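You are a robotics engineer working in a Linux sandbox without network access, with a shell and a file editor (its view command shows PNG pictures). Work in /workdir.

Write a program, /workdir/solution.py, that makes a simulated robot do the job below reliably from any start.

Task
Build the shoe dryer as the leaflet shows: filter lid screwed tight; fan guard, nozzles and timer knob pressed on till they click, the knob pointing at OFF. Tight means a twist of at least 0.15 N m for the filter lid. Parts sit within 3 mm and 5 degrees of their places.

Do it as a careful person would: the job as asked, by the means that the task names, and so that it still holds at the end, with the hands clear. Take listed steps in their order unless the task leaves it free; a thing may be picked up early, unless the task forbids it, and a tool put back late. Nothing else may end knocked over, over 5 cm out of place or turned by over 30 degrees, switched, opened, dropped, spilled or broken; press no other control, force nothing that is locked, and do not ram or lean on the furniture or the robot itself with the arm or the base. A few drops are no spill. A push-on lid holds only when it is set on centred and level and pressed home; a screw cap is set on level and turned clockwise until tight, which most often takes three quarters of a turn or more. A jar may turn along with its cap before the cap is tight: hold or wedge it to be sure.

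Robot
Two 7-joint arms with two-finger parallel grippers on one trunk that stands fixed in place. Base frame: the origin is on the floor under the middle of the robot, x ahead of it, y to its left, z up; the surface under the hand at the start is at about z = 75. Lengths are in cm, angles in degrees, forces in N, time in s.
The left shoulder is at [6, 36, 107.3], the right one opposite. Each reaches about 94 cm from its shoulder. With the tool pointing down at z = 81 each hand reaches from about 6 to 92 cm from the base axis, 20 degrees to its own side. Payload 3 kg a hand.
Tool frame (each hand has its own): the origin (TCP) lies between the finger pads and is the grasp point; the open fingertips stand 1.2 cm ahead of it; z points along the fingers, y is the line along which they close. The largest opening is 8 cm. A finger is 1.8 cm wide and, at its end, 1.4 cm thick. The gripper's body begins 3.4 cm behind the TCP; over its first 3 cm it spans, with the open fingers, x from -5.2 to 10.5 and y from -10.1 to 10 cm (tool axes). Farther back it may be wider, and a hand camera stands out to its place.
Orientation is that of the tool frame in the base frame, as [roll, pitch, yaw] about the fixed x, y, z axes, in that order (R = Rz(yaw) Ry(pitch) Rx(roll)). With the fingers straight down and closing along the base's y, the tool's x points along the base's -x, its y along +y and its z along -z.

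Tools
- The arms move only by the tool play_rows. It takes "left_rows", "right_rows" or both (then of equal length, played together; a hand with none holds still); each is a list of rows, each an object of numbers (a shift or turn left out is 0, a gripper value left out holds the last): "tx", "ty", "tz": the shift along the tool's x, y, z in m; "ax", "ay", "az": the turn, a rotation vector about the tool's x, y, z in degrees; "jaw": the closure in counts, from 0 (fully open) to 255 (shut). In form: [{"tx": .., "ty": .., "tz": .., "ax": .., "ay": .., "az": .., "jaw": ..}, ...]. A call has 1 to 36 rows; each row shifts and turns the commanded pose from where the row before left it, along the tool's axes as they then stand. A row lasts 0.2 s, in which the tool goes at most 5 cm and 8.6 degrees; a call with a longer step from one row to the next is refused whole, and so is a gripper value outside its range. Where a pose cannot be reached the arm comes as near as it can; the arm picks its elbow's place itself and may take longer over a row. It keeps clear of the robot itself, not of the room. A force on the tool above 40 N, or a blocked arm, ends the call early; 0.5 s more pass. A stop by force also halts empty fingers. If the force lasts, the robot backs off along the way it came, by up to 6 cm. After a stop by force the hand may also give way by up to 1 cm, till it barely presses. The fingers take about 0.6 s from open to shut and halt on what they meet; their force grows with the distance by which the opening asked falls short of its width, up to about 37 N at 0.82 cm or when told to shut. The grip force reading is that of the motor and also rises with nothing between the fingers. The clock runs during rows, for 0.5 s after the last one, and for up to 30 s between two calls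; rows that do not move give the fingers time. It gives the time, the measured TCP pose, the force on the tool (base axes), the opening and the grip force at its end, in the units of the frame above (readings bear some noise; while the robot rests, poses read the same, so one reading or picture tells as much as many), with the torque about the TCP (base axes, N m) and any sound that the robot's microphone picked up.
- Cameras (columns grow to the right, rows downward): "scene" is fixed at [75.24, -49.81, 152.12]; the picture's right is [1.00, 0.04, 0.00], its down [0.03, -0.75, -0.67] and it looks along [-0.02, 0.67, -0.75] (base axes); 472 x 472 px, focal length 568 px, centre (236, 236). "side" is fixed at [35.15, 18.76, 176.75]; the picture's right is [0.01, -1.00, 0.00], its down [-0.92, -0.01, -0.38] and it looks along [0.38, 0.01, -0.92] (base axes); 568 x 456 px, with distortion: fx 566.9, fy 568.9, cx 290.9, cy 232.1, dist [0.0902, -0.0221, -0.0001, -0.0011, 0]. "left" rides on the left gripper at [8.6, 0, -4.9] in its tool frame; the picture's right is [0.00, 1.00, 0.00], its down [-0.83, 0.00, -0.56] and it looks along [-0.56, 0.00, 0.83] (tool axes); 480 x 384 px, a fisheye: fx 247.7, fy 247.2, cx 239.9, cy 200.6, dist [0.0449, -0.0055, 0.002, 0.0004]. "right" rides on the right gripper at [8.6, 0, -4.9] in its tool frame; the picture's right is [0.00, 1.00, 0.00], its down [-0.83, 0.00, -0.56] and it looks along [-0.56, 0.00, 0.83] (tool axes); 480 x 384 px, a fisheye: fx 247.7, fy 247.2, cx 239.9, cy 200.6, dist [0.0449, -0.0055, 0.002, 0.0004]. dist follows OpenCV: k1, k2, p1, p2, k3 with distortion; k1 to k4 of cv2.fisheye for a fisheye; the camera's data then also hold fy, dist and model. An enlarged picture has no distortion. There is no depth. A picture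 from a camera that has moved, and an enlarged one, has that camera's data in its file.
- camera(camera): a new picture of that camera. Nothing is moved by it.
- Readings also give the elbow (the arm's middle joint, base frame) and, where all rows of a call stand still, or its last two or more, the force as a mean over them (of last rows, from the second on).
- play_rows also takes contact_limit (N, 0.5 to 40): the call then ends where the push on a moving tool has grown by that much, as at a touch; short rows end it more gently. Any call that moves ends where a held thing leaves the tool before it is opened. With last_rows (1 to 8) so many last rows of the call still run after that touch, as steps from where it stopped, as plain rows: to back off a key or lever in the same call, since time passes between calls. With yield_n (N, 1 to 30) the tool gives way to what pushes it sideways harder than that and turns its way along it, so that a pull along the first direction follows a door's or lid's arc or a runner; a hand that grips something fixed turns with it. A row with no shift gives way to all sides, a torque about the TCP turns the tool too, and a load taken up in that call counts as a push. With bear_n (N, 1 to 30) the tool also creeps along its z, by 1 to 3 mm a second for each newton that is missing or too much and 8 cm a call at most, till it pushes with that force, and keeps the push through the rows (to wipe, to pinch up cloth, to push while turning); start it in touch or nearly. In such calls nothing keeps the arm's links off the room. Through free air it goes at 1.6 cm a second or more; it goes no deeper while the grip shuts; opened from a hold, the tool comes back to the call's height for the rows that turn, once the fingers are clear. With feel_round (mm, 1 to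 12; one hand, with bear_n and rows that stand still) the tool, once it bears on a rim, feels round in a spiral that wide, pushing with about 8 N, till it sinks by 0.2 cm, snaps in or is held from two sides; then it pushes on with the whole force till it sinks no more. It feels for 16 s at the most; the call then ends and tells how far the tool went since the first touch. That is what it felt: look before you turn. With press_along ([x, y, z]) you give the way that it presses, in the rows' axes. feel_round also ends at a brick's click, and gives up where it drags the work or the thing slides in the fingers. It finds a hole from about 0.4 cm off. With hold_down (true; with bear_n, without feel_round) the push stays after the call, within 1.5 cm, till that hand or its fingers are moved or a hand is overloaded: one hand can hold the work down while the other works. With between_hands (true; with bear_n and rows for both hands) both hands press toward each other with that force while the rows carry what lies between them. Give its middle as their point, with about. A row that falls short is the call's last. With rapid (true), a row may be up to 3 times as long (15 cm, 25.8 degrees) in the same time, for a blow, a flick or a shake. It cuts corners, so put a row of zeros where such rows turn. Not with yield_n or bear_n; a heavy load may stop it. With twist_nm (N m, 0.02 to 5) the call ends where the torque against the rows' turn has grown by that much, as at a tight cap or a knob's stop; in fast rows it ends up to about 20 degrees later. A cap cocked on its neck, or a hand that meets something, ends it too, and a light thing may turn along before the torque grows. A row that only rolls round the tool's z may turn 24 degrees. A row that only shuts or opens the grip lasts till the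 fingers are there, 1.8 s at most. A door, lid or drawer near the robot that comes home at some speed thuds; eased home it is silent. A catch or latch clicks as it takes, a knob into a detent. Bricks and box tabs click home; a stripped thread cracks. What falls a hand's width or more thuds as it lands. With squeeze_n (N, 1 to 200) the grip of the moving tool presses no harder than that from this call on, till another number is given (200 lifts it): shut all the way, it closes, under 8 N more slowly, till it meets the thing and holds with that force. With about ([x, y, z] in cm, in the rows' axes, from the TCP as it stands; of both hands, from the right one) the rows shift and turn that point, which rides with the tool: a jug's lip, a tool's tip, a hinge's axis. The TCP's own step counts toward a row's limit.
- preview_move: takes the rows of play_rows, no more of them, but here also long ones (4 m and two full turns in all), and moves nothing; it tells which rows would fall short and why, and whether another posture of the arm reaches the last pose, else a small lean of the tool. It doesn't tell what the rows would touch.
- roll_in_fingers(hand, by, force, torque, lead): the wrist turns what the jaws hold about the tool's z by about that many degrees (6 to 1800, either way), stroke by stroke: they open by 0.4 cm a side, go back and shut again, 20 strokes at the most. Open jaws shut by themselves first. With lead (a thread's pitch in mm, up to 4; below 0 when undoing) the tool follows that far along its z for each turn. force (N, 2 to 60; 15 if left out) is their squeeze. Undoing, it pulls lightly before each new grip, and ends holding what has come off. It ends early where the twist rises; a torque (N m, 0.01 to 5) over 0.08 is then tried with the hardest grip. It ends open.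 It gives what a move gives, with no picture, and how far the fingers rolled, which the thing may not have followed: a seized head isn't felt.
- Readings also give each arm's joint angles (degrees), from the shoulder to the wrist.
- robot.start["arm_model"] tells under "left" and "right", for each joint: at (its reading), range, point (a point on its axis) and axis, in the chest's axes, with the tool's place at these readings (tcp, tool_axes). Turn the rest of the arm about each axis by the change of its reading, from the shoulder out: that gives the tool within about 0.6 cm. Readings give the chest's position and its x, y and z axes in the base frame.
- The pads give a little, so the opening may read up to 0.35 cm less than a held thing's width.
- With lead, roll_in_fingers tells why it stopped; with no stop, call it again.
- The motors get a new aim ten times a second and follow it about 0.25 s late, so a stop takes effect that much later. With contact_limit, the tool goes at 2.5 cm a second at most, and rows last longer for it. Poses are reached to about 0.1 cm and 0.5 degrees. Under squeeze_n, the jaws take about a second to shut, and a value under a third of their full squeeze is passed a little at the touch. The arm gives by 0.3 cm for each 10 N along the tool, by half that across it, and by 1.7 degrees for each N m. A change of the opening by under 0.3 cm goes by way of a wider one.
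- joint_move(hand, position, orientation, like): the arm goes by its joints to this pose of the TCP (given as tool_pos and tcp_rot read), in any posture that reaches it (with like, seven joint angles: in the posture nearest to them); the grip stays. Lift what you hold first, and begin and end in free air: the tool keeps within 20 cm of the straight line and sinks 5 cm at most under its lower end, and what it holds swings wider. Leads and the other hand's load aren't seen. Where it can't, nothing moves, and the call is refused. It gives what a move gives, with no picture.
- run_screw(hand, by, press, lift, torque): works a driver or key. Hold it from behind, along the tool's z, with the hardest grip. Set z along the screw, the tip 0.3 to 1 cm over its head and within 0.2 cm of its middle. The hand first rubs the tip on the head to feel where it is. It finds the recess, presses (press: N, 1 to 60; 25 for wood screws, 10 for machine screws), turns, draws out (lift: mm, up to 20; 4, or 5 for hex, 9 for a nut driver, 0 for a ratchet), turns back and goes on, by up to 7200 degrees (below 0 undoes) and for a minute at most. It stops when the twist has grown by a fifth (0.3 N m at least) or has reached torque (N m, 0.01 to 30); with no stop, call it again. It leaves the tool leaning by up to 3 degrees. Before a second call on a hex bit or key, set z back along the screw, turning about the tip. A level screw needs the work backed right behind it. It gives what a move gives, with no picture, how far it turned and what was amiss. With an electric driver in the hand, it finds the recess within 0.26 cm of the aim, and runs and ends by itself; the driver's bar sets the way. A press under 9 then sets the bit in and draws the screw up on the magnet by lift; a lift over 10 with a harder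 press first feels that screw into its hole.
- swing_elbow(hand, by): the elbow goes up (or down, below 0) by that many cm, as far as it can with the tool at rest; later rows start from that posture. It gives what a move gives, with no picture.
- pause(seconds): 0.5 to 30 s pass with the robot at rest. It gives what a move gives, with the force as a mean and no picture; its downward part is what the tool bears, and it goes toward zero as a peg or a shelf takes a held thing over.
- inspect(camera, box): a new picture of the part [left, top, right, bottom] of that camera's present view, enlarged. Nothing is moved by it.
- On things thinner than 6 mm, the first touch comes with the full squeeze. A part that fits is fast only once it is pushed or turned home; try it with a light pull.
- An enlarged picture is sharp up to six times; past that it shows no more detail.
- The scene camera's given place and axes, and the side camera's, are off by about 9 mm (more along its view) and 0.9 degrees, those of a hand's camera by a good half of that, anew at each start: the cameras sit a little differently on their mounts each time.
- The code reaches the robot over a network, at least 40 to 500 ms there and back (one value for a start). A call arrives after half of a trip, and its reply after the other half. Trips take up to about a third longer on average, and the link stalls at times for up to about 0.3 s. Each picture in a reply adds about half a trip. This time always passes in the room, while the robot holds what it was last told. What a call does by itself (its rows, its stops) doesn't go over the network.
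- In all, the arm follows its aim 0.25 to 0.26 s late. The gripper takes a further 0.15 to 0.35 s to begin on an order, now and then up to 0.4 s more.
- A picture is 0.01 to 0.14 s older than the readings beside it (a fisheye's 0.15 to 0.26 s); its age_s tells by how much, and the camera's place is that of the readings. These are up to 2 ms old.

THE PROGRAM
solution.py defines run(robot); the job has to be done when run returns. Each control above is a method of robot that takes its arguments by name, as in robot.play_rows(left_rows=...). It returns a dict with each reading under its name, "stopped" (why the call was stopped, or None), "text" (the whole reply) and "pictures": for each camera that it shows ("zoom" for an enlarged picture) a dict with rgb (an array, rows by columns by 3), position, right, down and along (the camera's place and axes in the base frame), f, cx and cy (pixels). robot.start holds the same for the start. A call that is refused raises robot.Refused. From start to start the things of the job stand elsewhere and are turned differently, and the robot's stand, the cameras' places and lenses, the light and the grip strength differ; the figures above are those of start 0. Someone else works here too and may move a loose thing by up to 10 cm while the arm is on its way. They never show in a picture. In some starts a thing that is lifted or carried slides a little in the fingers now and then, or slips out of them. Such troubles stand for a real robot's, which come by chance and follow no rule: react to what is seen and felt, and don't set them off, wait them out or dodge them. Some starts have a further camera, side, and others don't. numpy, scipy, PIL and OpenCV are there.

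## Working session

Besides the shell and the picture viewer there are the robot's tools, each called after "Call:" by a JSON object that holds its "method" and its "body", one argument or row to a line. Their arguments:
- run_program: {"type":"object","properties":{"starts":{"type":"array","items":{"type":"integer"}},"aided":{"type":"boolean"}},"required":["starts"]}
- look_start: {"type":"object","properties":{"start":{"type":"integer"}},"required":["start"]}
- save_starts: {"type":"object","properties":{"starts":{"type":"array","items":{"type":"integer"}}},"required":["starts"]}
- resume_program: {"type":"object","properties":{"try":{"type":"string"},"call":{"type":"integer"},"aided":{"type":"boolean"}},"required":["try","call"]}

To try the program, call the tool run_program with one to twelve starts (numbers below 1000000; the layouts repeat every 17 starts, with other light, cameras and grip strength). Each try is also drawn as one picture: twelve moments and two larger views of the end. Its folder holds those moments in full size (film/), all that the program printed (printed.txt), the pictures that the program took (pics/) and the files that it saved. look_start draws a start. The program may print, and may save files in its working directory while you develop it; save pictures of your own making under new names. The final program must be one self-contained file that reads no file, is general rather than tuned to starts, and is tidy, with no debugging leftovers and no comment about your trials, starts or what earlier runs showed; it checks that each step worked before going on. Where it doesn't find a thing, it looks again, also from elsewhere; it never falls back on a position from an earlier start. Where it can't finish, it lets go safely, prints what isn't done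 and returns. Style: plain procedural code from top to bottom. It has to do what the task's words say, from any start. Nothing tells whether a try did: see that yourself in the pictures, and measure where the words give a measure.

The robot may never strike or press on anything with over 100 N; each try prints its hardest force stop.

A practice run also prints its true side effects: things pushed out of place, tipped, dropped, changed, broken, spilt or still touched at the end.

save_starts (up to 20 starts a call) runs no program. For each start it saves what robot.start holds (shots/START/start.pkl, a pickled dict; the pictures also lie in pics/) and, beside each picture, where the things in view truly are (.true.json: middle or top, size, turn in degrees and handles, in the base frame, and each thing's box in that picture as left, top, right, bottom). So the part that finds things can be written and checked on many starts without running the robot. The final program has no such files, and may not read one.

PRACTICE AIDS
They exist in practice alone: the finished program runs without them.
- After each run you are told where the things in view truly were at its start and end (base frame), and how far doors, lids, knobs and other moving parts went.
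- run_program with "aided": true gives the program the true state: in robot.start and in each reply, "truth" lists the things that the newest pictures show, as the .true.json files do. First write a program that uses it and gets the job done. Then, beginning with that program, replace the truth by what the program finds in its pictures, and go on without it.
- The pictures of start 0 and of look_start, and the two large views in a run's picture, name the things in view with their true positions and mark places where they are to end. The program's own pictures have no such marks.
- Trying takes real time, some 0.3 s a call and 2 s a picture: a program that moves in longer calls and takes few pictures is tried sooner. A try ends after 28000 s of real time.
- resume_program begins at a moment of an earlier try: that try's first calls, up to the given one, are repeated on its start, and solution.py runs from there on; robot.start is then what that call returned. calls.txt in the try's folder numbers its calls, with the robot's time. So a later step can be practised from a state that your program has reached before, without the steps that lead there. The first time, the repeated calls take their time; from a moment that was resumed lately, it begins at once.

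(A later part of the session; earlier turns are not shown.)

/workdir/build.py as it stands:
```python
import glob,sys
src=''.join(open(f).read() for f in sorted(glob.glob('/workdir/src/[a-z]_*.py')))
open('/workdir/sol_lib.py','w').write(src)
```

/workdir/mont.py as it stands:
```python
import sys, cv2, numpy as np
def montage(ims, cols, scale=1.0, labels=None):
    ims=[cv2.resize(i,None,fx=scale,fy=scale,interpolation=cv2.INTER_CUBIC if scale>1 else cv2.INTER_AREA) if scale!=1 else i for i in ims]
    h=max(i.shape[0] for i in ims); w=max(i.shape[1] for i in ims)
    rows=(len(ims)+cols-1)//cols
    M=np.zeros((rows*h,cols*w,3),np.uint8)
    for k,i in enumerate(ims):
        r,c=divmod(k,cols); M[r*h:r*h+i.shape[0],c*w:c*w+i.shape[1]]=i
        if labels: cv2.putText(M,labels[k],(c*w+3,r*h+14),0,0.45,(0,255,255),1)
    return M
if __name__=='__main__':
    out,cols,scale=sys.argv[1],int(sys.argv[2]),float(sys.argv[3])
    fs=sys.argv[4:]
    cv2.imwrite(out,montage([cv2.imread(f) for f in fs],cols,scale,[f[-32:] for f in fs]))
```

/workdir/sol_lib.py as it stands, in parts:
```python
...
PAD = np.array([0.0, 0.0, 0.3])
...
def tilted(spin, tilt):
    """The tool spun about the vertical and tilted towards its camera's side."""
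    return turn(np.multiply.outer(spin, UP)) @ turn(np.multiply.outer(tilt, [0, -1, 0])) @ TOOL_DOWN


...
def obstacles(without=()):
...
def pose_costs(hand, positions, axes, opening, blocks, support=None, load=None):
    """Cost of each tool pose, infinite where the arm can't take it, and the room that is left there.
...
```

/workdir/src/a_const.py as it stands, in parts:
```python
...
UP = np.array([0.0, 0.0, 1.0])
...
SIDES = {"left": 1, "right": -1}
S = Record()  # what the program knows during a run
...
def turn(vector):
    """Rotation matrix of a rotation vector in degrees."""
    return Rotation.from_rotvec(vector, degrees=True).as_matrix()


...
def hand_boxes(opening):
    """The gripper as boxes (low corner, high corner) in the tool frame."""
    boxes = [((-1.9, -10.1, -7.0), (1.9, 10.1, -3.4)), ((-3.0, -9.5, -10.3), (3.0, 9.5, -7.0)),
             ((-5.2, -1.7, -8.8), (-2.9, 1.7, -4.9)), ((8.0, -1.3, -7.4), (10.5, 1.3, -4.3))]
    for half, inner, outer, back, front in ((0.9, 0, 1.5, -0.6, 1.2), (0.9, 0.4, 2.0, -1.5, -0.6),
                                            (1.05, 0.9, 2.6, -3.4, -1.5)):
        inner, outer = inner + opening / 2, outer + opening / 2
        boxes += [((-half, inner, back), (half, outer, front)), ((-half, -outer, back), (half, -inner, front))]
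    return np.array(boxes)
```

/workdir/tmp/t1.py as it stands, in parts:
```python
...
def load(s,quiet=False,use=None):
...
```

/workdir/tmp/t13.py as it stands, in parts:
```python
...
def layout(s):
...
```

```bash
cd /workdir; ls runs; ls runs/008_start1 runs/008_start1/film runs/008_start1/pics | head -60; python3 - <<'EOF'
import json
th=json.load(open('/workdir/shots/0/pics/000_scene.true.json'))
print(th.keys())
for t in th['things']: print({k:v for k,v in t.items() if k not in('box',)})
EOF
```

```text
002_start0
003_start0
004_start0
005_start0
006_start0
007_start0
008_start1
008_start10
008_start11
008_start15
008_start3
008_start4
008_start6
008_start8
runs/008_start1:
calls.txt
data.pkl
film
film.png
pics
printed.txt
solution.py

runs/008_start1/film:
00_0s.png
01_6s.png
02_7s.png
03_7s.png
04_14s.png
05_19s.png
06_22s.png
07_28s.png
08_28s.png
09_28s.png
10_33s.png
11_38s.png

runs/008_start1/pics:
000_left.json
000_left.png
000_right.json
000_right.png
000_scene.json
000_scene.png
000_side.json
000_side.png
004_left.json
004_left.png
008_left.json
008_left.png
009_scene.json
009_scene.png
012_left.json
012_left.png
016_left.json
016_left.png
020_left.json
020_left.png
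023_left.json
023_left.png
024_scene.json
024_scene.png
029_right.json
029_right.png
030_scene.json
030_scene.png
033_right.json
033_right.png
037_right.json
037_right.png
040_right.json
040_right.png
dict_keys(['time_s', 'things'])
{'name': 'dryer base', 'centre': [76.6, 19.2, 80.0], 'size': [33.0, 21.0, 10.0], 'yaw': -89.0, 'tilt': 0, 'foot_top_z': [75.0, 85.0]}
{'name': 'air tube', 'centre': [77.5, 49.5, 83.0], 'size': [2.6, 2.6, 15.0], 'yaw': -90.0, 'tilt': 0, 'foot_top_z': [75.5, 90.5]}
{'name': 'drip collar', 'centre': [70.0, 54.2, 76.3], 'size': [5.6, 5.3, 1.7], 'yaw': -90.0, 'tilt': 0, 'foot_top_z': [75.5, 77.2]}
{'name': 'air tube', 'centre': [86.7, -8.1, 83.0], 'size': [2.6, 2.6, 15.0], 'yaw': -83.0, 'tilt': 0, 'foot_top_z': [75.5, 90.5]}
{'name': 'drip collar', 'centre': [78.7, -4.4, 76.3], 'size': [5.6, 5.3, 1.7], 'yaw': -83.0, 'tilt': 0, 'foot_top_z': [75.5, 77.2]}
{'name': 'air tube', 'centre': [77.5, 55.7, 83.0], 'size': [2.6, 2.6, 15.0], 'yaw': -90.0, 'tilt': 0, 'foot_top_z': [75.5, 90.5]}
{'name': 'drip collar', 'centre': [70.0, 45.0, 76.3], 'size': [5.6, 5.3, 1.7], 'yaw': -90.0, 'tilt': 0, 'foot_top_z': [75.5, 77.2]}
{'name': 'air tube', 'centre': [87.5, -14.2, 83.0], 'size': [2.6, 2.6, 15.0], 'yaw': -83.0, 'tilt': 0, 'foot_top_z': [75.5, 90.5]}
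{'name': 'drip collar', 'centre': [79.8, -13.6, 76.3], 'size': [5.6, 5.3, 1.7], 'yaw': -83.0, 'tilt': 0, 'foot_top_z': [75.5, 77.2]}
{'name': 'fan wheel', 'centre': [55.1, 45.0, 76.2], 'size': [4.4, 4.2, 1.4], 'yaw': -90.0, 'tilt': 0, 'foot_top_z': [75.5, 76.9]}
{'name': 'air filter', 'centre': [63.9, -6.3, 77.0], 'size': [4.4, 4.2, 3.0], 'yaw': -83.0, 'tilt': 0, 'foot_top_z': [75.5, 78.5]}
{'name': 'nozzle', 'centre': [62.0, 54.2, 78.2], 'size': [3.9, 3.9, 5.4], 'yaw': -90.0, 'tilt': 0, 'foot_top_z': [75.5, 80.9]}
{'name': 'nozzle', 'centre': [70.7, -5.4, 78.2], 'size': [3.9, 3.9, 5.4], 'yaw': -83.0, 'tilt': 0, 'foot_top_z': [75.5, 80.9]}
{'name': 'nozzle', 'centre': [62.0, 45.0, 78.2], 'size': [3.9, 3.9, 5.4], 'yaw': -90.0, 'tilt': 0, 'foot_top_z': [75.5, 80.9]}
{'name': 'nozzle', 'centre': [71.9, -14.6, 78.2], 'size': [3.9, 3.9, 5.4], 'yaw': -83.0, 'tilt': 0, 'foot_top_z': [75.5, 80.9]}
{'name': 'fan guard', 'centre': [55.1, 54.2, 76.9], 'size': [5.8, 5.7, 2.8], 'yaw': -90.0, 'tilt': 0, 'foot_top_z': [75.5, 78.3]}
```

```bash
cd /workdir; python3 mont.py tmp/m.png 3 1.4 runs/008_start1/pics/009_scene.png runs/008_start1/pics/024_scene.png runs/008_start1/pics/030_scene.png runs/008_start4/pics/009_scene.png runs/008_start8/pics/030_scene.png runs/008_start10/pics/030_scene.png
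```

```text
(no output)
```

View /workdir/tmp/m.png

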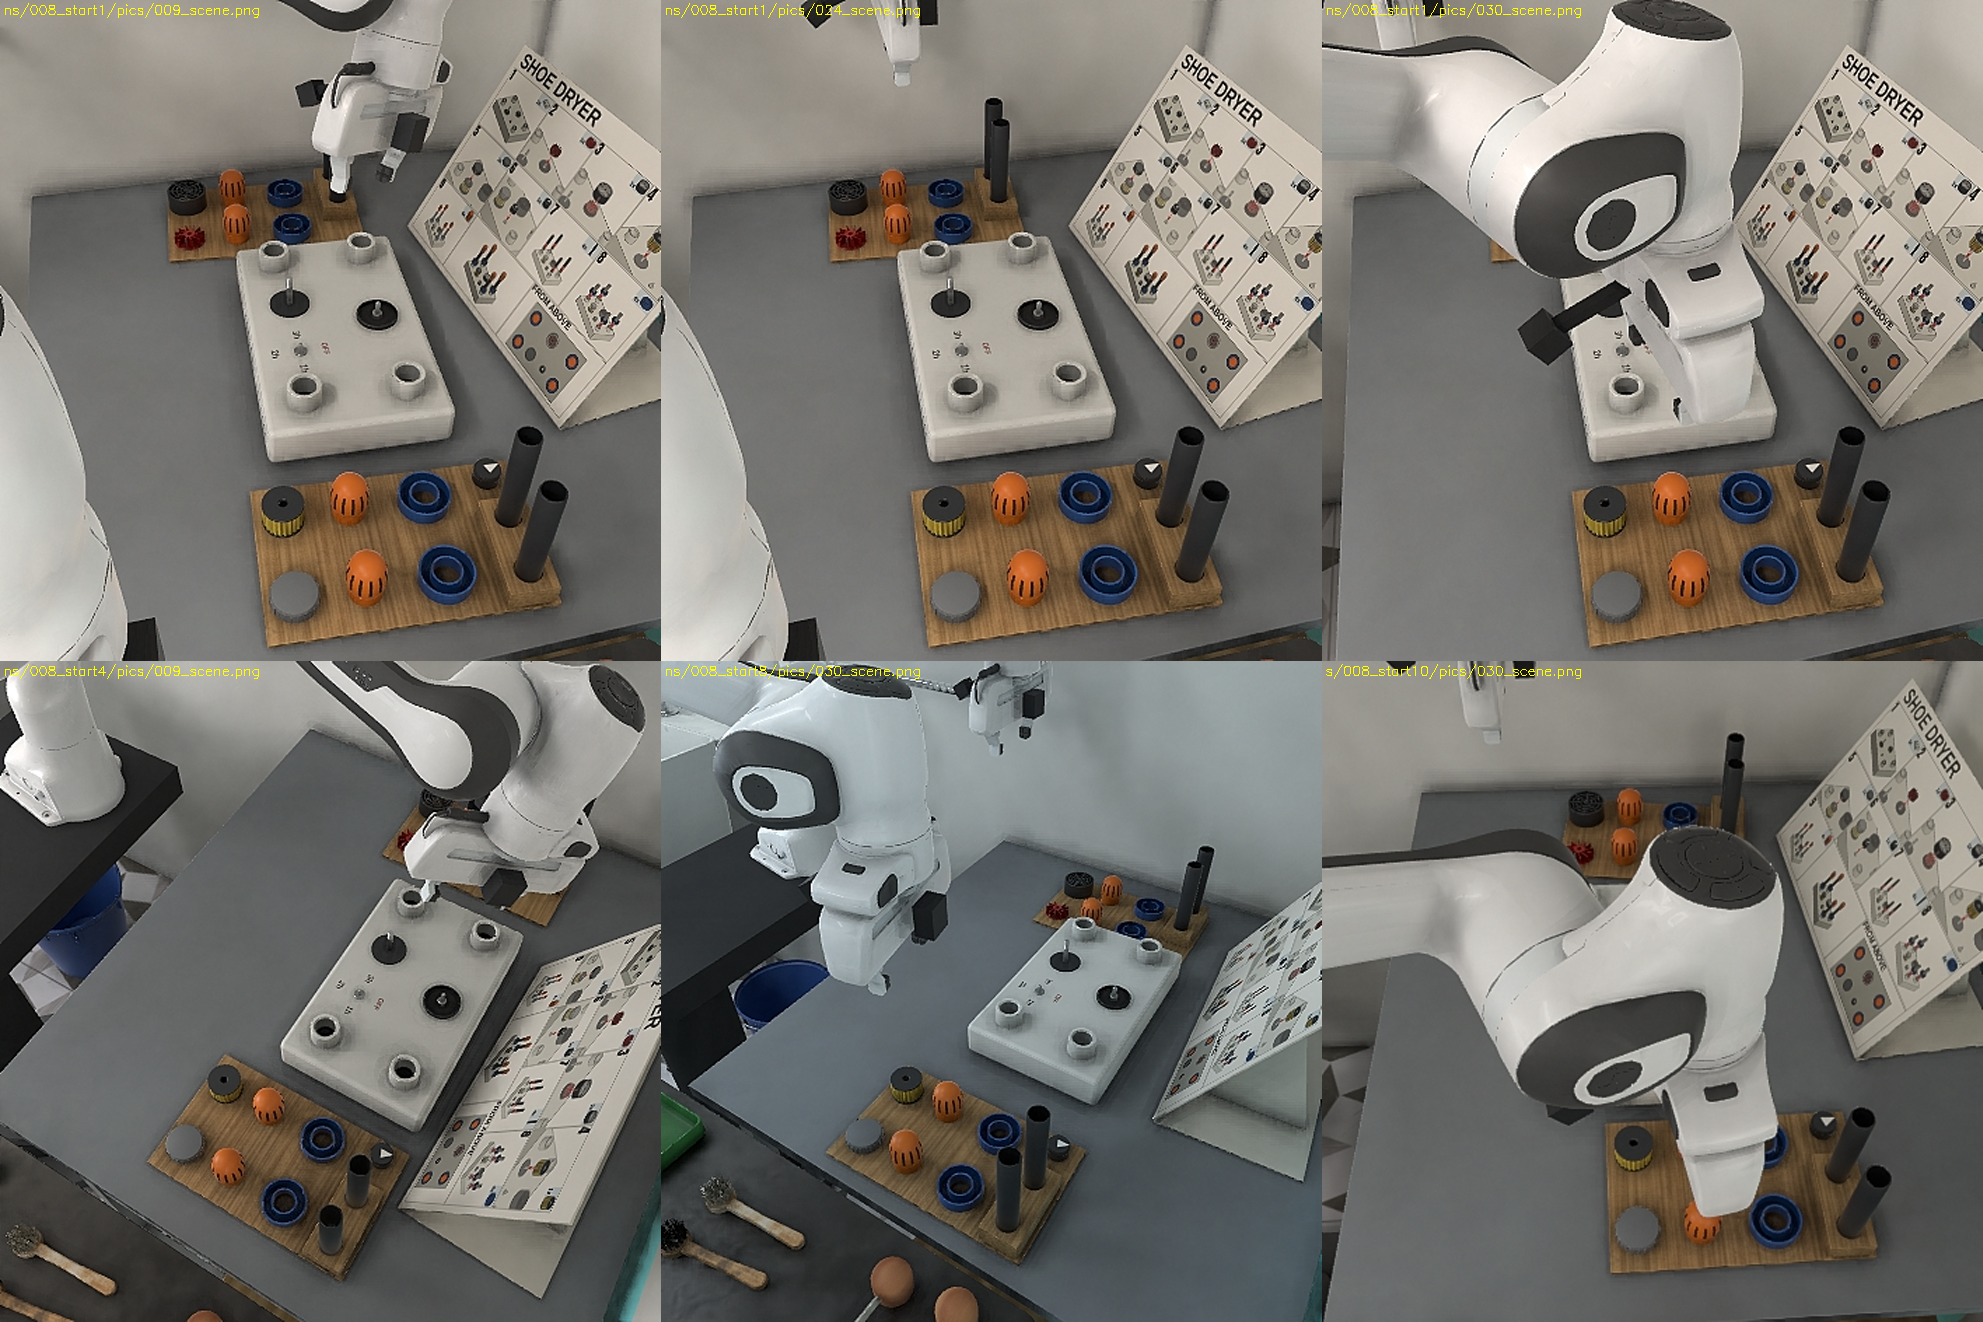

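```bash
cd /workdir; python3 - <<'EOF'
import re
s=open('src/a_const.py').read()
s=s.replace('''    boxes = [((-1.9, -10.1, -7.0), (1.9, 10.1, -3.4)), ((-3.0, -9.5, -10.3), (3.0, 9.5, -7.0)),
             ((-5.2, -1.7, -8.8), (-2.9, 1.7, -4.9)), ((8.0, -1.3, -7.4), (10.5, 1.3, -4.3))]''','''    boxes = [((-1.9, -10.1, -9.0), (1.9, 10.1, -3.4)), ((-2.9, -8.9, -14.0), (2.9, 8.9, -9.0)),
             ((-5.2, -1.7, -8.8), (-2.9, 1.7, -4.9)), ((8.0, -1.3, -7.4), (10.5, 1.3, -4.3))]''')
open('src/a_const.py','w').write(s)
EOF
python3 build.py; cd tmp; cat > t14.py <<'EOF'
from t13 import *
def best(part,blocks,opening,leans,hs):
  out=[]
  for hand in SIDES:
    spin,tilt,lean,h=(a.ravel() for a in np.meshgrid(np.arange(-180,180,5.),np.arange(-50,51,5.),leans,hs))
    axes=tilted(spin,tilt)@turn(np.multiply.outer(lean,[1,0,0])); pads=part.foot+h[:,None]*UP
    pads[:,2]=np.maximum(pads[:,2],75.5+.25+.9*(abs(axes[:,2,0])+abs(axes[:,2,2]))+3.5*abs(axes[:,2,1]))
    pos=pads-axes@PAD
    c,room=pose_costs(hand,pos,axes,opening,blocks,75.5)
    i=room.argmax(); out.append((room[i],f"{hand[0]}{spin[i]:.0f}/{tilt[i]:.0f}/{lean[i]:.0f} {room[i]:.2f}"))
  return max(out)[1].ljust(20)
for s in range(17):
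    layout(s); k=[p for p in S.parts if p.kind=='knob'][0]
    S.parts=[p for p in S.parts if p.kind not in('wheel','guard','filter','lid') and p.foot[1]<22]
    tubes=sorted([p for p in S.parts if p.kind=='tube'],key=lambda p:np.linalg.norm(p.foot-k.foot))
    print(str(s).ljust(2),'plain',*[best(k,obstacles([k]+tubes[:n]),4.0,[0],[1.7]) for n in (0,1,2)],'lean',*[best(k,obstacles([k]+tubes[:n]),4.0,[-10,0,10],[1.7]) for n in (0,1,2)])
EOF
python3 t14.py
```

```text
0  plain r40/35/0 -1.29       r45/35/0 -0.61       r45/35/0 -0.57       lean r-165/-35/10 -0.78   r-165/-30/10 -0.49   r-165/-30/10 -0.49  
1  plain r30/35/0 -1.06       r35/35/0 -0.57       r35/35/0 -0.57       lean r160/-35/10 -0.47    r165/-30/10 -0.14    r-120/-40/-10 0.06  
2  plain l150/-20/0 0.44      l150/-20/0 0.44      l150/-20/0 0.44      lean l145/-30/10 0.45     l145/-30/10 0.45     l145/-30/10 0.45    
3  plain r155/-10/0 -0.29     r75/10/0 1.42        r75/10/0 1.42        lean r140/-10/10 0.78     r75/10/0 1.42        r75/10/0 1.42       
4  plain l150/-15/0 -0.52     r-125/-45/0 -0.11    r-125/-45/0 -0.11    lean l140/-10/10 0.31     l140/-10/10 0.31     l140/-10/10 0.31    
5  plain r140/-5/0 -0.08      r70/5/0 1.50         r70/5/0 1.50         lean r65/0/10 1.43        r70/-5/10 1.50       r70/-5/10 1.50      
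6  plain r165/-40/0 0.05      r165/-40/0 0.05      r165/-40/0 0.05      lean r150/-35/10 0.19     r-115/-35/-10 0.44   r-115/-35/-10 0.44  
7  plain l120/-35/0 -0.20     r65/10/0 1.35        r65/10/0 1.35        lean r70/5/10 0.66        r70/5/10 1.39        r70/5/10 1.39       
8  plain r-155/-35/0 -0.81    r-160/-35/0 -0.23    r-160/-35/0 -0.23    lean r165/-35/10 -0.12    r-140/-30/-10 0.15   r-120/-40/-10 0.47  
9  plain l125/-40/0 0.34      r55/15/0 1.25        r55/15/0 1.25        lean r130/-15/10 0.78     r55/10/10 1.50       r55/10/10 1.50      
10 plain l130/-45/0 0.58      l130/-45/0 0.58      l130/-45/0 0.58      lean l140/-45/-10 0.73    l140/-45/-10 0.73    l140/-45/-10 0.73   
11 plain l120/-40/0 0.00      r55/20/0 0.48        r-110/-30/0 0.60     lean r140/-25/10 0.62     r65/15/10 1.42       r65/15/10 1.42      
12 plain l125/-45/0 -0.03     r55/15/0 1.09        r-105/-25/0 1.14     lean r130/-10/10 0.90     r55/10/10 1.50       r55/10/10 1.50      
13 plain l145/-10/0 0.57      r65/15/0 0.58        r-100/-25/0 0.76     lean l75/0/10 0.74        r75/15/10 1.16       r75/15/10 1.16      
14 plain l150/-35/0 0.12      r45/20/0 0.23        r40/20/0 0.23        lean r135/-35/10 0.52     r60/15/10 1.32       r60/15/10 1.32      
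15 plain r-160/-15/0 -0.68    r60/20/0 0.48        r-105/-30/0 0.60     lean r140/-15/10 0.71     l135/-15/10 0.96     l135/-15/10 0.96    
16 plain r130/-25/0 0.94      r60/10/0 1.50        r60/10/0 1.50        lean r60/0/10 1.44        r60/0/10 1.50        r60/0/10 1.50       
```

```bash
cd /workdir/tmp; cat > t14.py <<'EOF'
from t13 import *
rng=np.random.default_rng(0)
def evalu(hand,part,blocks,X):
    spin,tilt,lean,sy,sx,extra=X.T
    axes=tilted(spin,tilt)@turn(np.multiply.outer(lean,[1,0,0]))
    opening=np.minimum(3+1.0+2*abs(sy),8)
    # highest grip that leaves OV overlap on the upper finger
    pads=part.foot+axes[:,:,1]*sy[:,None]
    pads[:,2]=part.foot[2]+1.85-OV+0.9/abs(axes[:,2,2])-1.5*abs(axes[:,2,1])+axes[:,2,1]*sy
    pos=pads-axes@PAD
    room=np.zeros(len(X))
    for o in np.unique(np.ceil(opening)):
        m=np.ceil(opening)==o
        room[m]=pose_costs(hand,pos[m],axes[m],o,blocks,75.5)[1]
    low=pads[:,2]-.9*(abs(axes[:,2,0])+abs(axes[:,2,2]))-(np.ceil(opening)/2+1.4)*abs(axes[:,2,1])-75.5
    return np.minimum(room,np.where(low>0.1,9,low-1))
def best(part,blocks,L,SY):
  out=[]; lo=np.array([-180,-50,-L,-SY,-.3,0]); hi=-lo
  blocks=blocks[(np.hypot(*(blocks[:,:2]-part.foot[:2]).T)<25)|(blocks[:,4]>8)]
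  for hand in SIDES:
    X=rng.uniform(lo,hi,(4000,6)); r=evalu(hand,part,blocks,X)
    for sc in (.06,.04,.02,.01):
        top=X[np.argsort(-r)[:60]]; X=np.vstack([top,np.clip(np.repeat(top,15,0)+rng.normal(size=(900,6))*(hi-lo)*sc*[.3,1,3,3,1,1],lo,hi)]); r=evalu(hand,part,blocks,X)
    i=r.argmax(); out.append((r[i],f"{hand[0]}{X[i,0]:.0f}/{X[i,1]:.0f}/{X[i,2]:.0f}/{X[i,3]:.1f} {r[i]:.2f}"))
  return max(out)[1].ljust(24)
OV=float(sys.argv[1])
for s in map(int,sys.argv[2:]):
    layout(s); k=[p for p in S.parts if p.kind=='knob'][0]
    S.parts=[p for p in S.parts if p.kind not in('wheel','guard','filter','lid') and p.foot[1]<22]
    tubes=sorted([p for p in S.parts if p.kind=='tube'],key=lambda p:np.linalg.norm(p.foot-k.foot))
    o=[best(k,obstacles([k]+tubes[:n]),15,2.0) for n in (0,1,2)]
    b=S.base.copy(); oo=[]
    for d in (4.5,9):
        S.base=b-np.r_[turn(b[2]*UP)[:2,0]*d,0]; oo.append(best(k,obstacles([k]),0.01,0.01))
    print(str(s).ljust(2),*o,'base moved',*oo)
EOF
python3 t14.py 0.6 0 1 2 4 6 8 10 14 15 & python3 t14.py 0.6 3 5 7 9 11 12 13 16 > o2.txt; wait; cat o2.txt
```

```text
Traceback (most recent call last):
  File "/workdir/tmp/t14.py", line 31, in <module>
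    o=[best(k,obstacles([k]+tubes[:n]),15,2.0) for n in (0,1,2)]
       ~~~~^^^^^^^^^^^^^^^^^^^^^^^^^^^^^^^^^^^
  File "/workdir/tmp/t14.py", line 21, in best
    X=rng.uniform(lo,hi,(4000,6)); r=evalu(hand,part,blocks,X)
  File "numpy/random/_generator.pyx", line 1112, in numpy.random._generator.Generator.uniform
  File "numpy/random/_common.pyx", line 619, in numpy.random._common.cont
  File "numpy/random/_common.pyx", line 524, in numpy.random._common.cont_broadcast_2
  File "numpy/random/_common.pyx", line 387, in numpy.random._common.check_array_constraint
ValueError: high - low < 0
Traceback (most recent call last):
  File "/workdir/tmp/t14.py", line 31, in <module>
    o=[best(k,obstacles([k]+tubes[:n]),15,2.0) for n in (0,1,2)]
       ~~~~^^^^^^^^^^^^^^^^^^^^^^^^^^^^^^^^^^^
  File "/workdir/tmp/t14.py", line 21, in best
    X=rng.uniform(lo,hi,(4000,6)); r=evalu(hand,part,blocks,X)
  File "numpy/random/_generator.pyx", line 1112, in numpy.random._generator.Generator.uniform
  File "numpy/random/_common.pyx", line 619, in numpy.random._common.cont
  File "numpy/random/_common.pyx", line 524, in numpy.random._common.cont_broadcast_2
  File "numpy/random/_common.pyx", line 387, in numpy.random._common.check_array_constraint
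ValueError: high - low < 0
```

```bash
cd /workdir/tmp; sed -i 's/-SY,-.3,0\]); hi=-lo/-SY,-.3,-.1]); hi=-lo/' t14.py; export OMP_NUM_THREADS=1; python3 t14.py 0.6 0 1 2 4 6 8 10 14 15 & python3 t14.py 0.6 3 5 7 9 11 12 13 16 > o2.txt; wait; cat o2.txt
```

```text
0  r-116/-38/-8/-1.3 -0.50  r-103/-45/-6/-1.7 0.00   r-104/-38/-6/-2.0 0.84   base moved r172/-42/-0/0.0 -0.38    l150/-39/-0/-0.0 0.20   
1  r156/-35/13/-0.4 -0.01   r-114/-35/-2/-2.0 0.78   r-118/-37/-3/-2.0 1.01   base moved r168/-47/-0/-0.0 -0.05   r168/-48/-0/-0.0 -0.05  
2  l141/-17/11/-2.0 0.50    l156/-22/1/-0.5 0.42     l137/-17/11/-1.3 0.51    base moved l-70/31/0/0.0 1.01       l-53/22/-0/0.0 1.01     
4  l137/-13/11/-2.0 0.45    r-108/-34/-4/-2.0 0.81   r-108/-33/-4/-2.0 0.80   base moved l145/-12/0/-0.0 0.53     l122/-34/-0/0.0 0.70    
6  r160/-44/3/-0.5 0.46     r-115/-33/-2/-1.9 0.91   r-119/-35/-4/-2.0 1.12   base moved r163/-42/0/-0.0 0.12     r163/-44/0/-0.0 0.12    
8  r-14/34/-10/0.4 -0.06    r-115/-48/3/-2.0 0.44    r-112/-36/-4/-2.0 0.97   base moved r173/-42/0/-0.0 -0.17    r173/-43/0/-0.0 -0.17   
10 l122/-46/2/-0.3 0.91     l144/-44/-14/2.0 1.16    l122/-45/3/-0.4 0.95     base moved l122/-49/0/-0.0 0.92     l122/-49/-0/-0.0 0.92   
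14 l138/-45/-8/2.0 0.64     r60/13/6/1.7 1.37        r60/15/3/2.0 1.39        base moved l-36/35/0/0.0 0.00       l-41/36/-0/-0.0 0.08    
15 l137/-14/10/-0.5 0.92    r-110/-29/1/-2.0 1.36    r-104/-28/-1/0.4 1.44    base moved l143/-15/0/0.0 0.36      l143/-16/0/-0.0 0.59    
3  r78/2/9/0.4 1.07         r69/11/-4/1.5 1.50       r-103/-25/0/0.6 1.50     base moved l-96/21/-0/0.0 1.03      l-96/21/0/0.0 1.03      
5  r65/-2/8/0.3 1.50        r61/3/5/-1.5 1.50        r62/10/11/-2.0 1.50      base moved r125/-12/0/0.0 0.60      r127/-10/-0/-0.0 0.99   
7  r68/1/11/-0.2 1.35       r69/10/-0/-0.0 1.50      r57/14/8/-2.0 1.50       base moved r134/-34/0/-0.0 0.51     l101/-48/0/-0.0 0.96    
9  r63/5/11/0.1 1.17        r51/16/5/-1.7 1.50       r61/12/9/-1.2 1.50       base moved l122/-39/0/-0.0 0.91     l121/-38/-0/-0.0 0.98   
11 l137/-25/11/-0.5 0.72    r62/13/9/0.9 1.50        r63/13/8/0.8 1.50        base moved l134/-42/0/-0.0 0.61     l134/-42/-0/0.0 0.61    
12 r132/-22/8/-0.4 1.00     r63/8/4/1.7 1.50         r60/9/3/2.0 1.50         base moved l130/-42/-0/-0.0 0.77    l114/-48/0/-0.0 0.96    
13 l77/1/11/0.1 0.96        r69/16/-1/0.6 1.43       r68/12/-3/2.0 1.41       base moved l-82/32/-0/0.0 0.92      l-70/22/-0/0.0 1.00     
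16 r59/0/6/0.5 1.50         r55/4/8/0.3 1.50         r59/11/3/-1.0 1.50       base moved l93/-50/-0/-0.0 1.07     l93/-50/-0/-0.0 1.07    
```

```bash
cd /workdir; cat e4.py | head -70; echo ------; cat e5.py | head -60; echo -----; cat e6.py; cut -c1-230 runs/007_start0/printed.txt | head -70
```

```text
def run(robot):
    S.robot=robot; S.r=robot.start; h='left'
    c,s=np.cos(np.radians(.57)),np.sin(np.radians(.57))
    W=lambda u,v: np.array([76.667+c*u-s*v,19.188+s*u+c*v])
    mv('right',[45,-38,106],ori(0,0))
    R=ori(0,0)
    mv(h,[55,20,78],R,jaw=255); mv(h,[55,20,75],R,step=.2,contact_limit=3,tag='table')
    mv(h,[55,20,88],R); mv(h,[76,26,88],R); mv(h,[76,26,83.5],R); mv(h,[76,26,80],R,step=.2,contact_limit=3,tag='base')
    mv(h,[76,26,90],R)
    pick(h,[55.12,45],76.95,ori(0,0),6.0); shot(h)
    R=ori(-12,0); w=W(5.2,0)
    mv(h,np.r_[w,90],R); mv(h,np.r_[w,84.8],R); settle(h,np.r_[w,84.8],R); shot(h)
    mv(h,np.r_[w,82],R,step=.3,contact_limit=4,tag='wheel in'); shot(h)
    play(h,[{'jaw':jaw_for(6)}],'open'); mv(h,np.r_[w,90],R); shot(h,40,np.r_[w,82])
    pick(h,[55.1,54.2],77.6,ori(0,0),7.6,sq=30); shot(h,80)
    mv(h,np.r_[w,90],R); mv(h,np.r_[w,85.5],R); settle(h,np.r_[w,85.5],R)
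    mv(h,np.r_[w,82],R,step=.3,contact_limit=4,tag='guard touch'); shot(h,80)
    for f in (8,14,20,28):
        r=play(h,[{}]*5,'bear%d'%f,bear_n=f)
    play(h,[{'jaw':0}],'open'); mv(h,np.r_[w,92],R); shot(h,40,np.r_[w,82])
    R=ori(-30,0)
    pick(h,[63.89,-6.28],77.9,R,6.0,up=92); shot(h)
    w=W(-5,4); R=ori(-10,0)
    mv(h,np.r_[w,92],R); mv(h,np.r_[w,87.8],R); settle(h,np.r_[w,87.8],R)
    mv(h,np.r_[w,82.5],R,step=.3,contact_limit=4,tag='filter in'); shot(h)
    play(h,[{'jaw':jaw_for(6)}],'open'); mv(h,np.r_[w,92],R)
    R=ori(-40,0)
    pick(h,[65.02,-15.42],76.95,R,6.5,sq=30,up=92); shot(h)
    R=ori(60,0)
    mv(h,np.r_[w,92],R); mv(h,np.r_[w,86.9],R); settle(h,np.r_[w,86.9],R)
    mv(h,np.r_[w,84],R,step=.2,contact_limit=3,tag='lid touch'); shot(h)
    for k in range(5):
        r=play(h,[{'az':9}]*5,'turn',bear_n=5,twist_nm=0.25)
        if r['stopped']: break
    shot(h)
------
def bear(h,f,tag,n=4,**kw):
    R=pose(h)[1]
    return play(h,[{}]*n,tag,bear_n=f,press_along=[float(v) for v in R.T@[0,0,-1]],**kw)
def run(robot):
    S.robot=robot; S.r=robot.start; h='left'
    c,s=np.cos(np.radians(.55)),np.sin(np.radians(.55))
    W=lambda u,v: np.array([76.667+c*u-s*v,19.185+s*u+c*v])
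    for k in range(2):
        r=upd(robot.roll_in_fingers(hand=h,by=1800,force=20,torque=0.25,lead=1.25)); print('roll',r[h+'_tool_pos'],r[h+'_tcp_rot'],r[h+'_opening'],extra(r),r['stopped'],r['clock'],[k for k in r if not k.startswith(('left_','right_'))])
        if 'twist' in r['text'] or 'tight' in r['text']: break
    play(h,[{'jaw':255}],'grip',squeeze_n=200); play(h,[{}]*3,'rest')
    for k in range(3): play(h,[{'az':3}]*5,'turn',twist_nm=0.25)
    play(h,[{'jaw':jaw_for(6.5)}],'open'); p,R=pose(h); mv(h,p+[0,0,8],R); shot(h,40,np.r_[p[:2],85])
    pick(h,[55.9,52.2],77.6,ori(0,0),7.8,sq=30); shot(h,80)
    R=ori(-12,0); w=W(5.2,0)
    mv(h,np.r_[w,90],R); mv(h,np.r_[w,85.5],R); settle(h,np.r_[w,85.5],R)
    mv(h,np.r_[w,82],R,step=.3,contact_limit=4,tag='guard touch')
    for f in (8,14,20,28): bear(h,f,'bear%d'%f,yield_n=3)
    play(h,[{'jaw':0}],'open'); mv(h,np.r_[w,92],R); shot(h,40,np.r_[w,82])
    # tube
    mv(h,[72,40,96],ori(10,0))
    pick(h,[77.52,49.6],88.3,ori(10,0),5.0,sq=30,up=99); shot(h,80)
    w=W(5.8,12.2); R=ori(-3,0)
    mv(h,np.r_[w,99],R); mv(h,np.r_[w,96.4],R); settle(h,np.r_[w,96.4],R); shot(h,50,np.r_[w,83])
    mv(h,np.r_[w,92.5],R,step=.3,contact_limit=4,tag='tube in')
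    bear(h,8,'bear',yield_n=2); bear(h,16,'bear',yield_n=2)
    play(h,[{'jaw':jaw_for(5)}],'open'); mv(h,np.r_[w,103],R); shot(h,40,np.r_[w,95.8])
    mv(h,[66,42,103],R)
    pick(h,[70.05,45],76.95,ori(5,0),7.4,sq=20,up=90); shot(h,80)
    mv(h,[70,45,101],R); mv(h,np.r_[w,101],R); shot(h,60,np.r_[w,96]); mv(h,np.r_[w,97.8],R); settle(h,np.r_[w,97.8],R)
    mv(h,np.r_[w,92.8],R,step=.5,contact_limit=4,tag='collar on')
    play(h,[{'jaw':0},{},{}],'open'); mv(h,np.r_[w,103],R); shot(h,40,np.r_[w,84])
    mv(h,[62,45,103],R)
    pick(h,[62.05,45.02],78.5,ori(5,0),6,sq=30,up=103); shot(h,80)
    mv(h,np.r_[w,103],R); mv(h,np.r_[w,99.4],R); settle(h,np.r_[w,99.4],R)
    mv(h,np.r_[w,95],R,step=.3,contact_limit=4,tag='nozzle touch')
    for f in (8,14,20,28): bear(h,f,'bear%d'%f,yield_n=3)
    play(h,[{'jaw':jaw_for(6)}],'open'); mv(h,np.r_[w,105],R); shot(h,50,np.r_[w,97])
    mv(h,[50,45,105],ori(0,0)); mv(h,[50,53,92],ori(0,0)); mv(h,[50,59,92],ori(0,0),step=.3,contact_limit=3,tag='wall'); mv(h,[50,45,100],ori(0,0))
-----
def snap(h,tag,scene=False):
    upd(S.robot.pause(seconds=0.5))
    pic=cam(h); pic['hand']=h; pic['p'],pic['R']=pose(h); pic['tag']=tag; pic['r']={k:v for k,v in S.r.items() if k not in('pictures','text')}; S.data.append(pic)
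    if scene:
        q=cam('scene'); q['tag']='scene'; q['r']=pic['r']; S.data.append(q)
def view(T,yaw,roll,d,tilt=0):
    R=ori(yaw,tilt)@Rot.from_euler('x',roll,degrees=True).as_matrix()
    dirn=R@np.array([-np.sin(np.radians(22)),0,np.cos(np.radians(22))])
    return np.array(T)-d*dirn-R@[8.6,0,-4.9], R
def run(robot):
    S.robot=robot; S.r=robot.start; S.data=[]
    b=[t for t in robot.start['truth'] if t['name']=='dryer base'][0]['centre']; T=[b[0],b[1],80.6]
    mv('right',[48,-36,108],ori(0,0))
    h='left'
    mv(h,[66,22,108],ori(0,0)); snap(h,'V1')
    for k,(yaw,roll,d) in enumerate([(-50,20,25),(-10,-22,24),(55,-20,25),(10,22,24)]):
        mv(h,*view(T,yaw,roll,d)); snap(h,'C%d'%k,k==0)
    mv(h,[68,48,102],ori(0,0)); snap(h,'L',True)
    mv(h,[50,45,106],ori(0,0))
    h='right'
    mv(h,[68,-8,102],ori(10,0)); snap(h,'R',True)
    T[1]-=6; T[0]-=2
    for k,(yaw,roll,d,t) in enumerate([(0,-26,28,0),(75,0,28,22),(40,20,29,22)]):
        p,R=view(T,yaw,roll,d,t); mv(h,p,R,tag=str(p)); snap(h,'D%d'%k)
    pickle.dump(S.data,open('data.pkl','wb'))
roll [71.58, 23.09, 85.38] [-179.9, 0.7, 100.6] 7.04 ['fingers rolled: 861.0', 'strokes: 7'] the twist at the wrist rose to the torque asked for 261.1 ['stopped', 'text', 'clock', 'chest position', 'chest axes', 'stops so far', 'f
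grip [71.58, 23.09, 85.37] [-179.8, 0.6, 100.7] F [-3.0, 0.6, 2.6] T [0.03, -0.47, -0.16] open 4.69 37.0  [] 263.1
rest [71.58, 23.09, 85.36] [-179.8, 0.6, 100.8] F [-0.8, 0.5, 2.8] T [-0.03, 0.5, -0.01] open 4.69 37.2  [] 264.6
turn [71.58, 23.09, 85.35] [-179.9, 0.7, 100.3] F [1.1, 0.5, -0.9] T [-0.05, 0.53, -0.12] open 4.69 36.5 stopped in row 2 (left hand): the torque grew by the amount asked; the [] 265.8
turn [71.58, 23.05, 85.34] [-179.8, 0.7, 99.8] F [4.8, -1.6, 0.4] T [0.0, 0.31, -0.25] open 4.66 36.3 stopped in row 2 (left hand): the torque grew by the amount asked; the [] 267.1
turn [71.58, 23.05, 85.33] [-179.8, 0.7, 99.3] F [2.8, -0.3, 0.3] T [0.01, 0.08, -0.26] open 4.67 36.0 stopped in row 2 (left hand): the torque grew by the amount asked; the [] 268.3
open [71.59, 23.05, 85.33] [-179.8, 0.7, 100.1] F [0.5, -0.2, -0.1] T [0.0, 0.02, -0.01] open 6.43 0.2  [] 269.6
  settled 1 [ 0.02  0.12 -0.04] 0.24502017006511437
down [55.81, 52.22, 77.64] [-179.6, 0.3, 179.9] F [0.1, 1.0, 0.2] T [0.04, 0.02, -0.01] open 7.74 0.0  [] 280.1
  settled 5 [ 0.04  0.1  -0.04] 0.37402560856101963
grip [55.94, 52.29, 77.56] [-179.9, -0.2, 179.9] F [-0.1, -0.5, 0.1] T [-0.01, 0.02, 0.0] open 5.77 28.7  [] 289.2
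lifted [56.1, 52.37, 90.0] [-180.0, 0.0, 179.9] F [0.1, 0.3, -0.5] T [0.01, 0.04, 0.01] open 5.77 29.1  [] 292.4
  settled 5 [-0.117 -0.105  0.08 ] 0.36055500081778313
guard touch [81.95, 19.21, 83.14] [179.7, 0.0, 168.0] F [-3.1, 0.1, -2.3] T [0.02, 0.04, -0.01] open 5.77 29.0 stopped in row 10 (left hand): the force on the tool changed by as muc [] 308.4
bear8 [81.88, 19.2, 82.69] [-180.0, 0.1, 168.0] F [-4.2, 0.4, 5.8] T [-0.08, 0.15, 0.01] open 5.77 29.4  ['heard: snap'] 310.2
bear14 [81.88, 19.2, 82.69] [179.9, 0.4, 168.0] F [0.2, -0.1, 12.2] T [-0.08, 0.26, -0.02] open 5.77 29.0  [] 311.9
bear20 [81.88, 19.2, 82.69] [179.9, 0.7, 168.0] F [-1.5, 0.0, 20.0] T [-0.09, 0.14, 0.03] open 5.77 29.4  [] 313.7
bear28 [81.89, 19.2, 82.68] [179.9, 1.0, 168.0] F [-3.6, 0.8, 27.9] T [-0.09, 0.12, -0.05] open 5.77 29.2  [] 315.4
open [81.89, 19.21, 82.68] [179.9, 1.0, 168.0] F [-0.4, 0.1, 0.4] T [0.0, -0.02, -0.02] open 7.97 0.2  [] 317.9
  settled 5 [0.01 0.03 0.03] 0.30011623122818326
down [77.5, 49.54, 88.3] [-179.8, 0.1, -169.6] F [0.6, 0.1, 0.7] T [0.0, 0.04, 0.03] open 4.97 0.1  [] 335.5
  settled 1 [-0.03 -0.05 -0.03] 0.24502017006510846
grip [77.49, 49.53, 88.17] [-179.8, 0.1, -170.1] F [-0.5, -0.3, -0.3] T [-0.02, 0.0, -0.02] open 2.52 27.8  [] 338.5
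lifted [77.41, 49.68, 98.92] [-179.8, 0.1, -170.1] F [-0.3, -0.1, -0.8] T [-0.03, 0.01, -0.02] open 2.52 27.9  [] 341.4
  settled 0 [ 0.03 -0.04  0.14] 0.22360677504512655
tube in [82.5, 31.52, 95.66] [180.0, 0.0, 176.9] F [0.5, -0.8, 0.0] T [-0.02, 0.03, -0.01] open 2.52 27.6 stopped in row 4 (left hand): the force on the tool changed by as much [] 349.0
bear [82.46, 31.52, 94.69] [-179.6, -0.2, 176.9] F [0.6, -0.6, -0.7] T [-0.05, 0.05, 0.01] open 2.52 28.0  [] 350.7
bear [82.5, 31.5, 93.28] [-179.7, 0.0, 176.9] F [-4.4, -0.3, 13.2] T [0.02, 0.2, -0.03] open 2.52 27.3  [] 352.4
open [82.49, 31.49, 93.18] [-179.7, -0.1, 176.9] F [0.0, 0.4, 0.2] T [-0.04, 0.04, 0.01] open 5.02 0.1  [] 354.5
  settled 2 [-0.05 -0.01 -0.01] 0.2998835205649797
down [69.92, 45.24, 76.92] [179.9, -0.3, -175.2] F [0.0, 0.9, 0.7] T [0.01, -0.01, 0.03] open 7.4 0.1  [] 369.1
  settled 5 [-0.06  0.04  0.06] 0.10000000000000003
grip [70.01, 45.02, 76.96] [-179.7, 0.1, -175.1] F [-0.6, 2.7, 3.3] T [-0.48, -0.01, -0.04] open 5.55 18.3  [] 377.2
lifted [70.14, 45.05, 89.83] [179.8, -0.1, -175.1] F [0.0, 0.7, 0.4] T [0.0, 0.02, -0.02] open 5.55 18.0  [] 380.0
  settled 1 [-0.03  0.03 -0.08] 0.24502017006510757
collar on [82.36, 31.45, 92.73] [179.7, -0.2, 177.1] F [0.1, 0.1, -0.1] T [-0.04, 0.03, 0.0] open 5.55 18.3  [] 391.2
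open [82.37, 31.49, 92.74] [179.7, -0.2, 177.1] F [-0.2, 0.1, -0.4] T [0.02, -0.01, 0.02] open 8.0 0.0  [] 393.1
  settled 0 [ 0.11 -0.01 -0.02] 0.14142134726242872
down [61.92, 44.88, 78.61] [-179.9, 0.0, -174.9] F [0.3, -0.5, 0.1] T [-0.01, 0.0, 0.03] open 5.99 0.1  [] 404.4
  settled 5 [0.   0.01 0.01] 0.1732554347692592
grip [62.07, 44.95, 78.5] [179.6, 0.5, -175.3] F [-0.3, -0.1, 1.0] T [0.01, 0.0, 0.02] open 3.81 28.5  [] 413.3
lifted [62.17, 45.06, 103.38] [-179.9, -0.2, -174.8] F [-0.5, 0.5, -0.6] T [0.01, 0.0, 0.0] open 3.81 28.1  [] 417.1
  settled 0 [ 0.04  0.03 -0.08] 0.1414213472624282
nozzle touch [82.6, 31.32, 98.6] [180.0, 0.0, 177.1] F [-0.5, 0.5, 0.3] T [0.02, 0.06, 0.0] open 3.81 28.3 stopped in row 5 (left hand): the force on the tool changed by as much [] 425.2
bear8 [82.59, 31.33, 98.57] [179.9, 0.1, 177.1] F [-0.8, 0.7, 7.3] T [0.06, 0.11, 0.03] open 3.81 28.2  [] 427.1
bear14 [82.62, 31.35, 98.55] [179.8, 0.2, 177.1] F [-1.3, 0.0, 13.7] T [0.1, 0.16, -0.03] open 3.81 29.1  [] 428.8
bear20 [82.61, 31.4, 97.54] [180.0, 0.4, 177.1] F [0.3, 0.1, 7.0] T [0.0, -0.01, -0.03] open 3.81 28.7  [] 430.5
bear28 [82.83, 31.37, 97.18] [-179.9, 1.3, 177.1] F [0.9, -0.4, 24.4] T [-0.03, -0.13, 0.0] open 3.81 28.1  ['heard: snap'] 432.3
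open [82.9, 31.37, 97.23] [-179.9, 1.4, 177.1] F [0.2, 0.2, -0.2] T [0.01, 0.01, 0.02] open 6.03 0.3  [] 434.9
wall [50.09, 54.95, 92.34] [180.0, -0.2, -180.0] F [0.8, -1.6, -0.8] T [-0.02, -0.02, 0.0] open 6.03 0.1 stopped in row 9 (left hand): the force on the tool changed by as much [] 444.6
```

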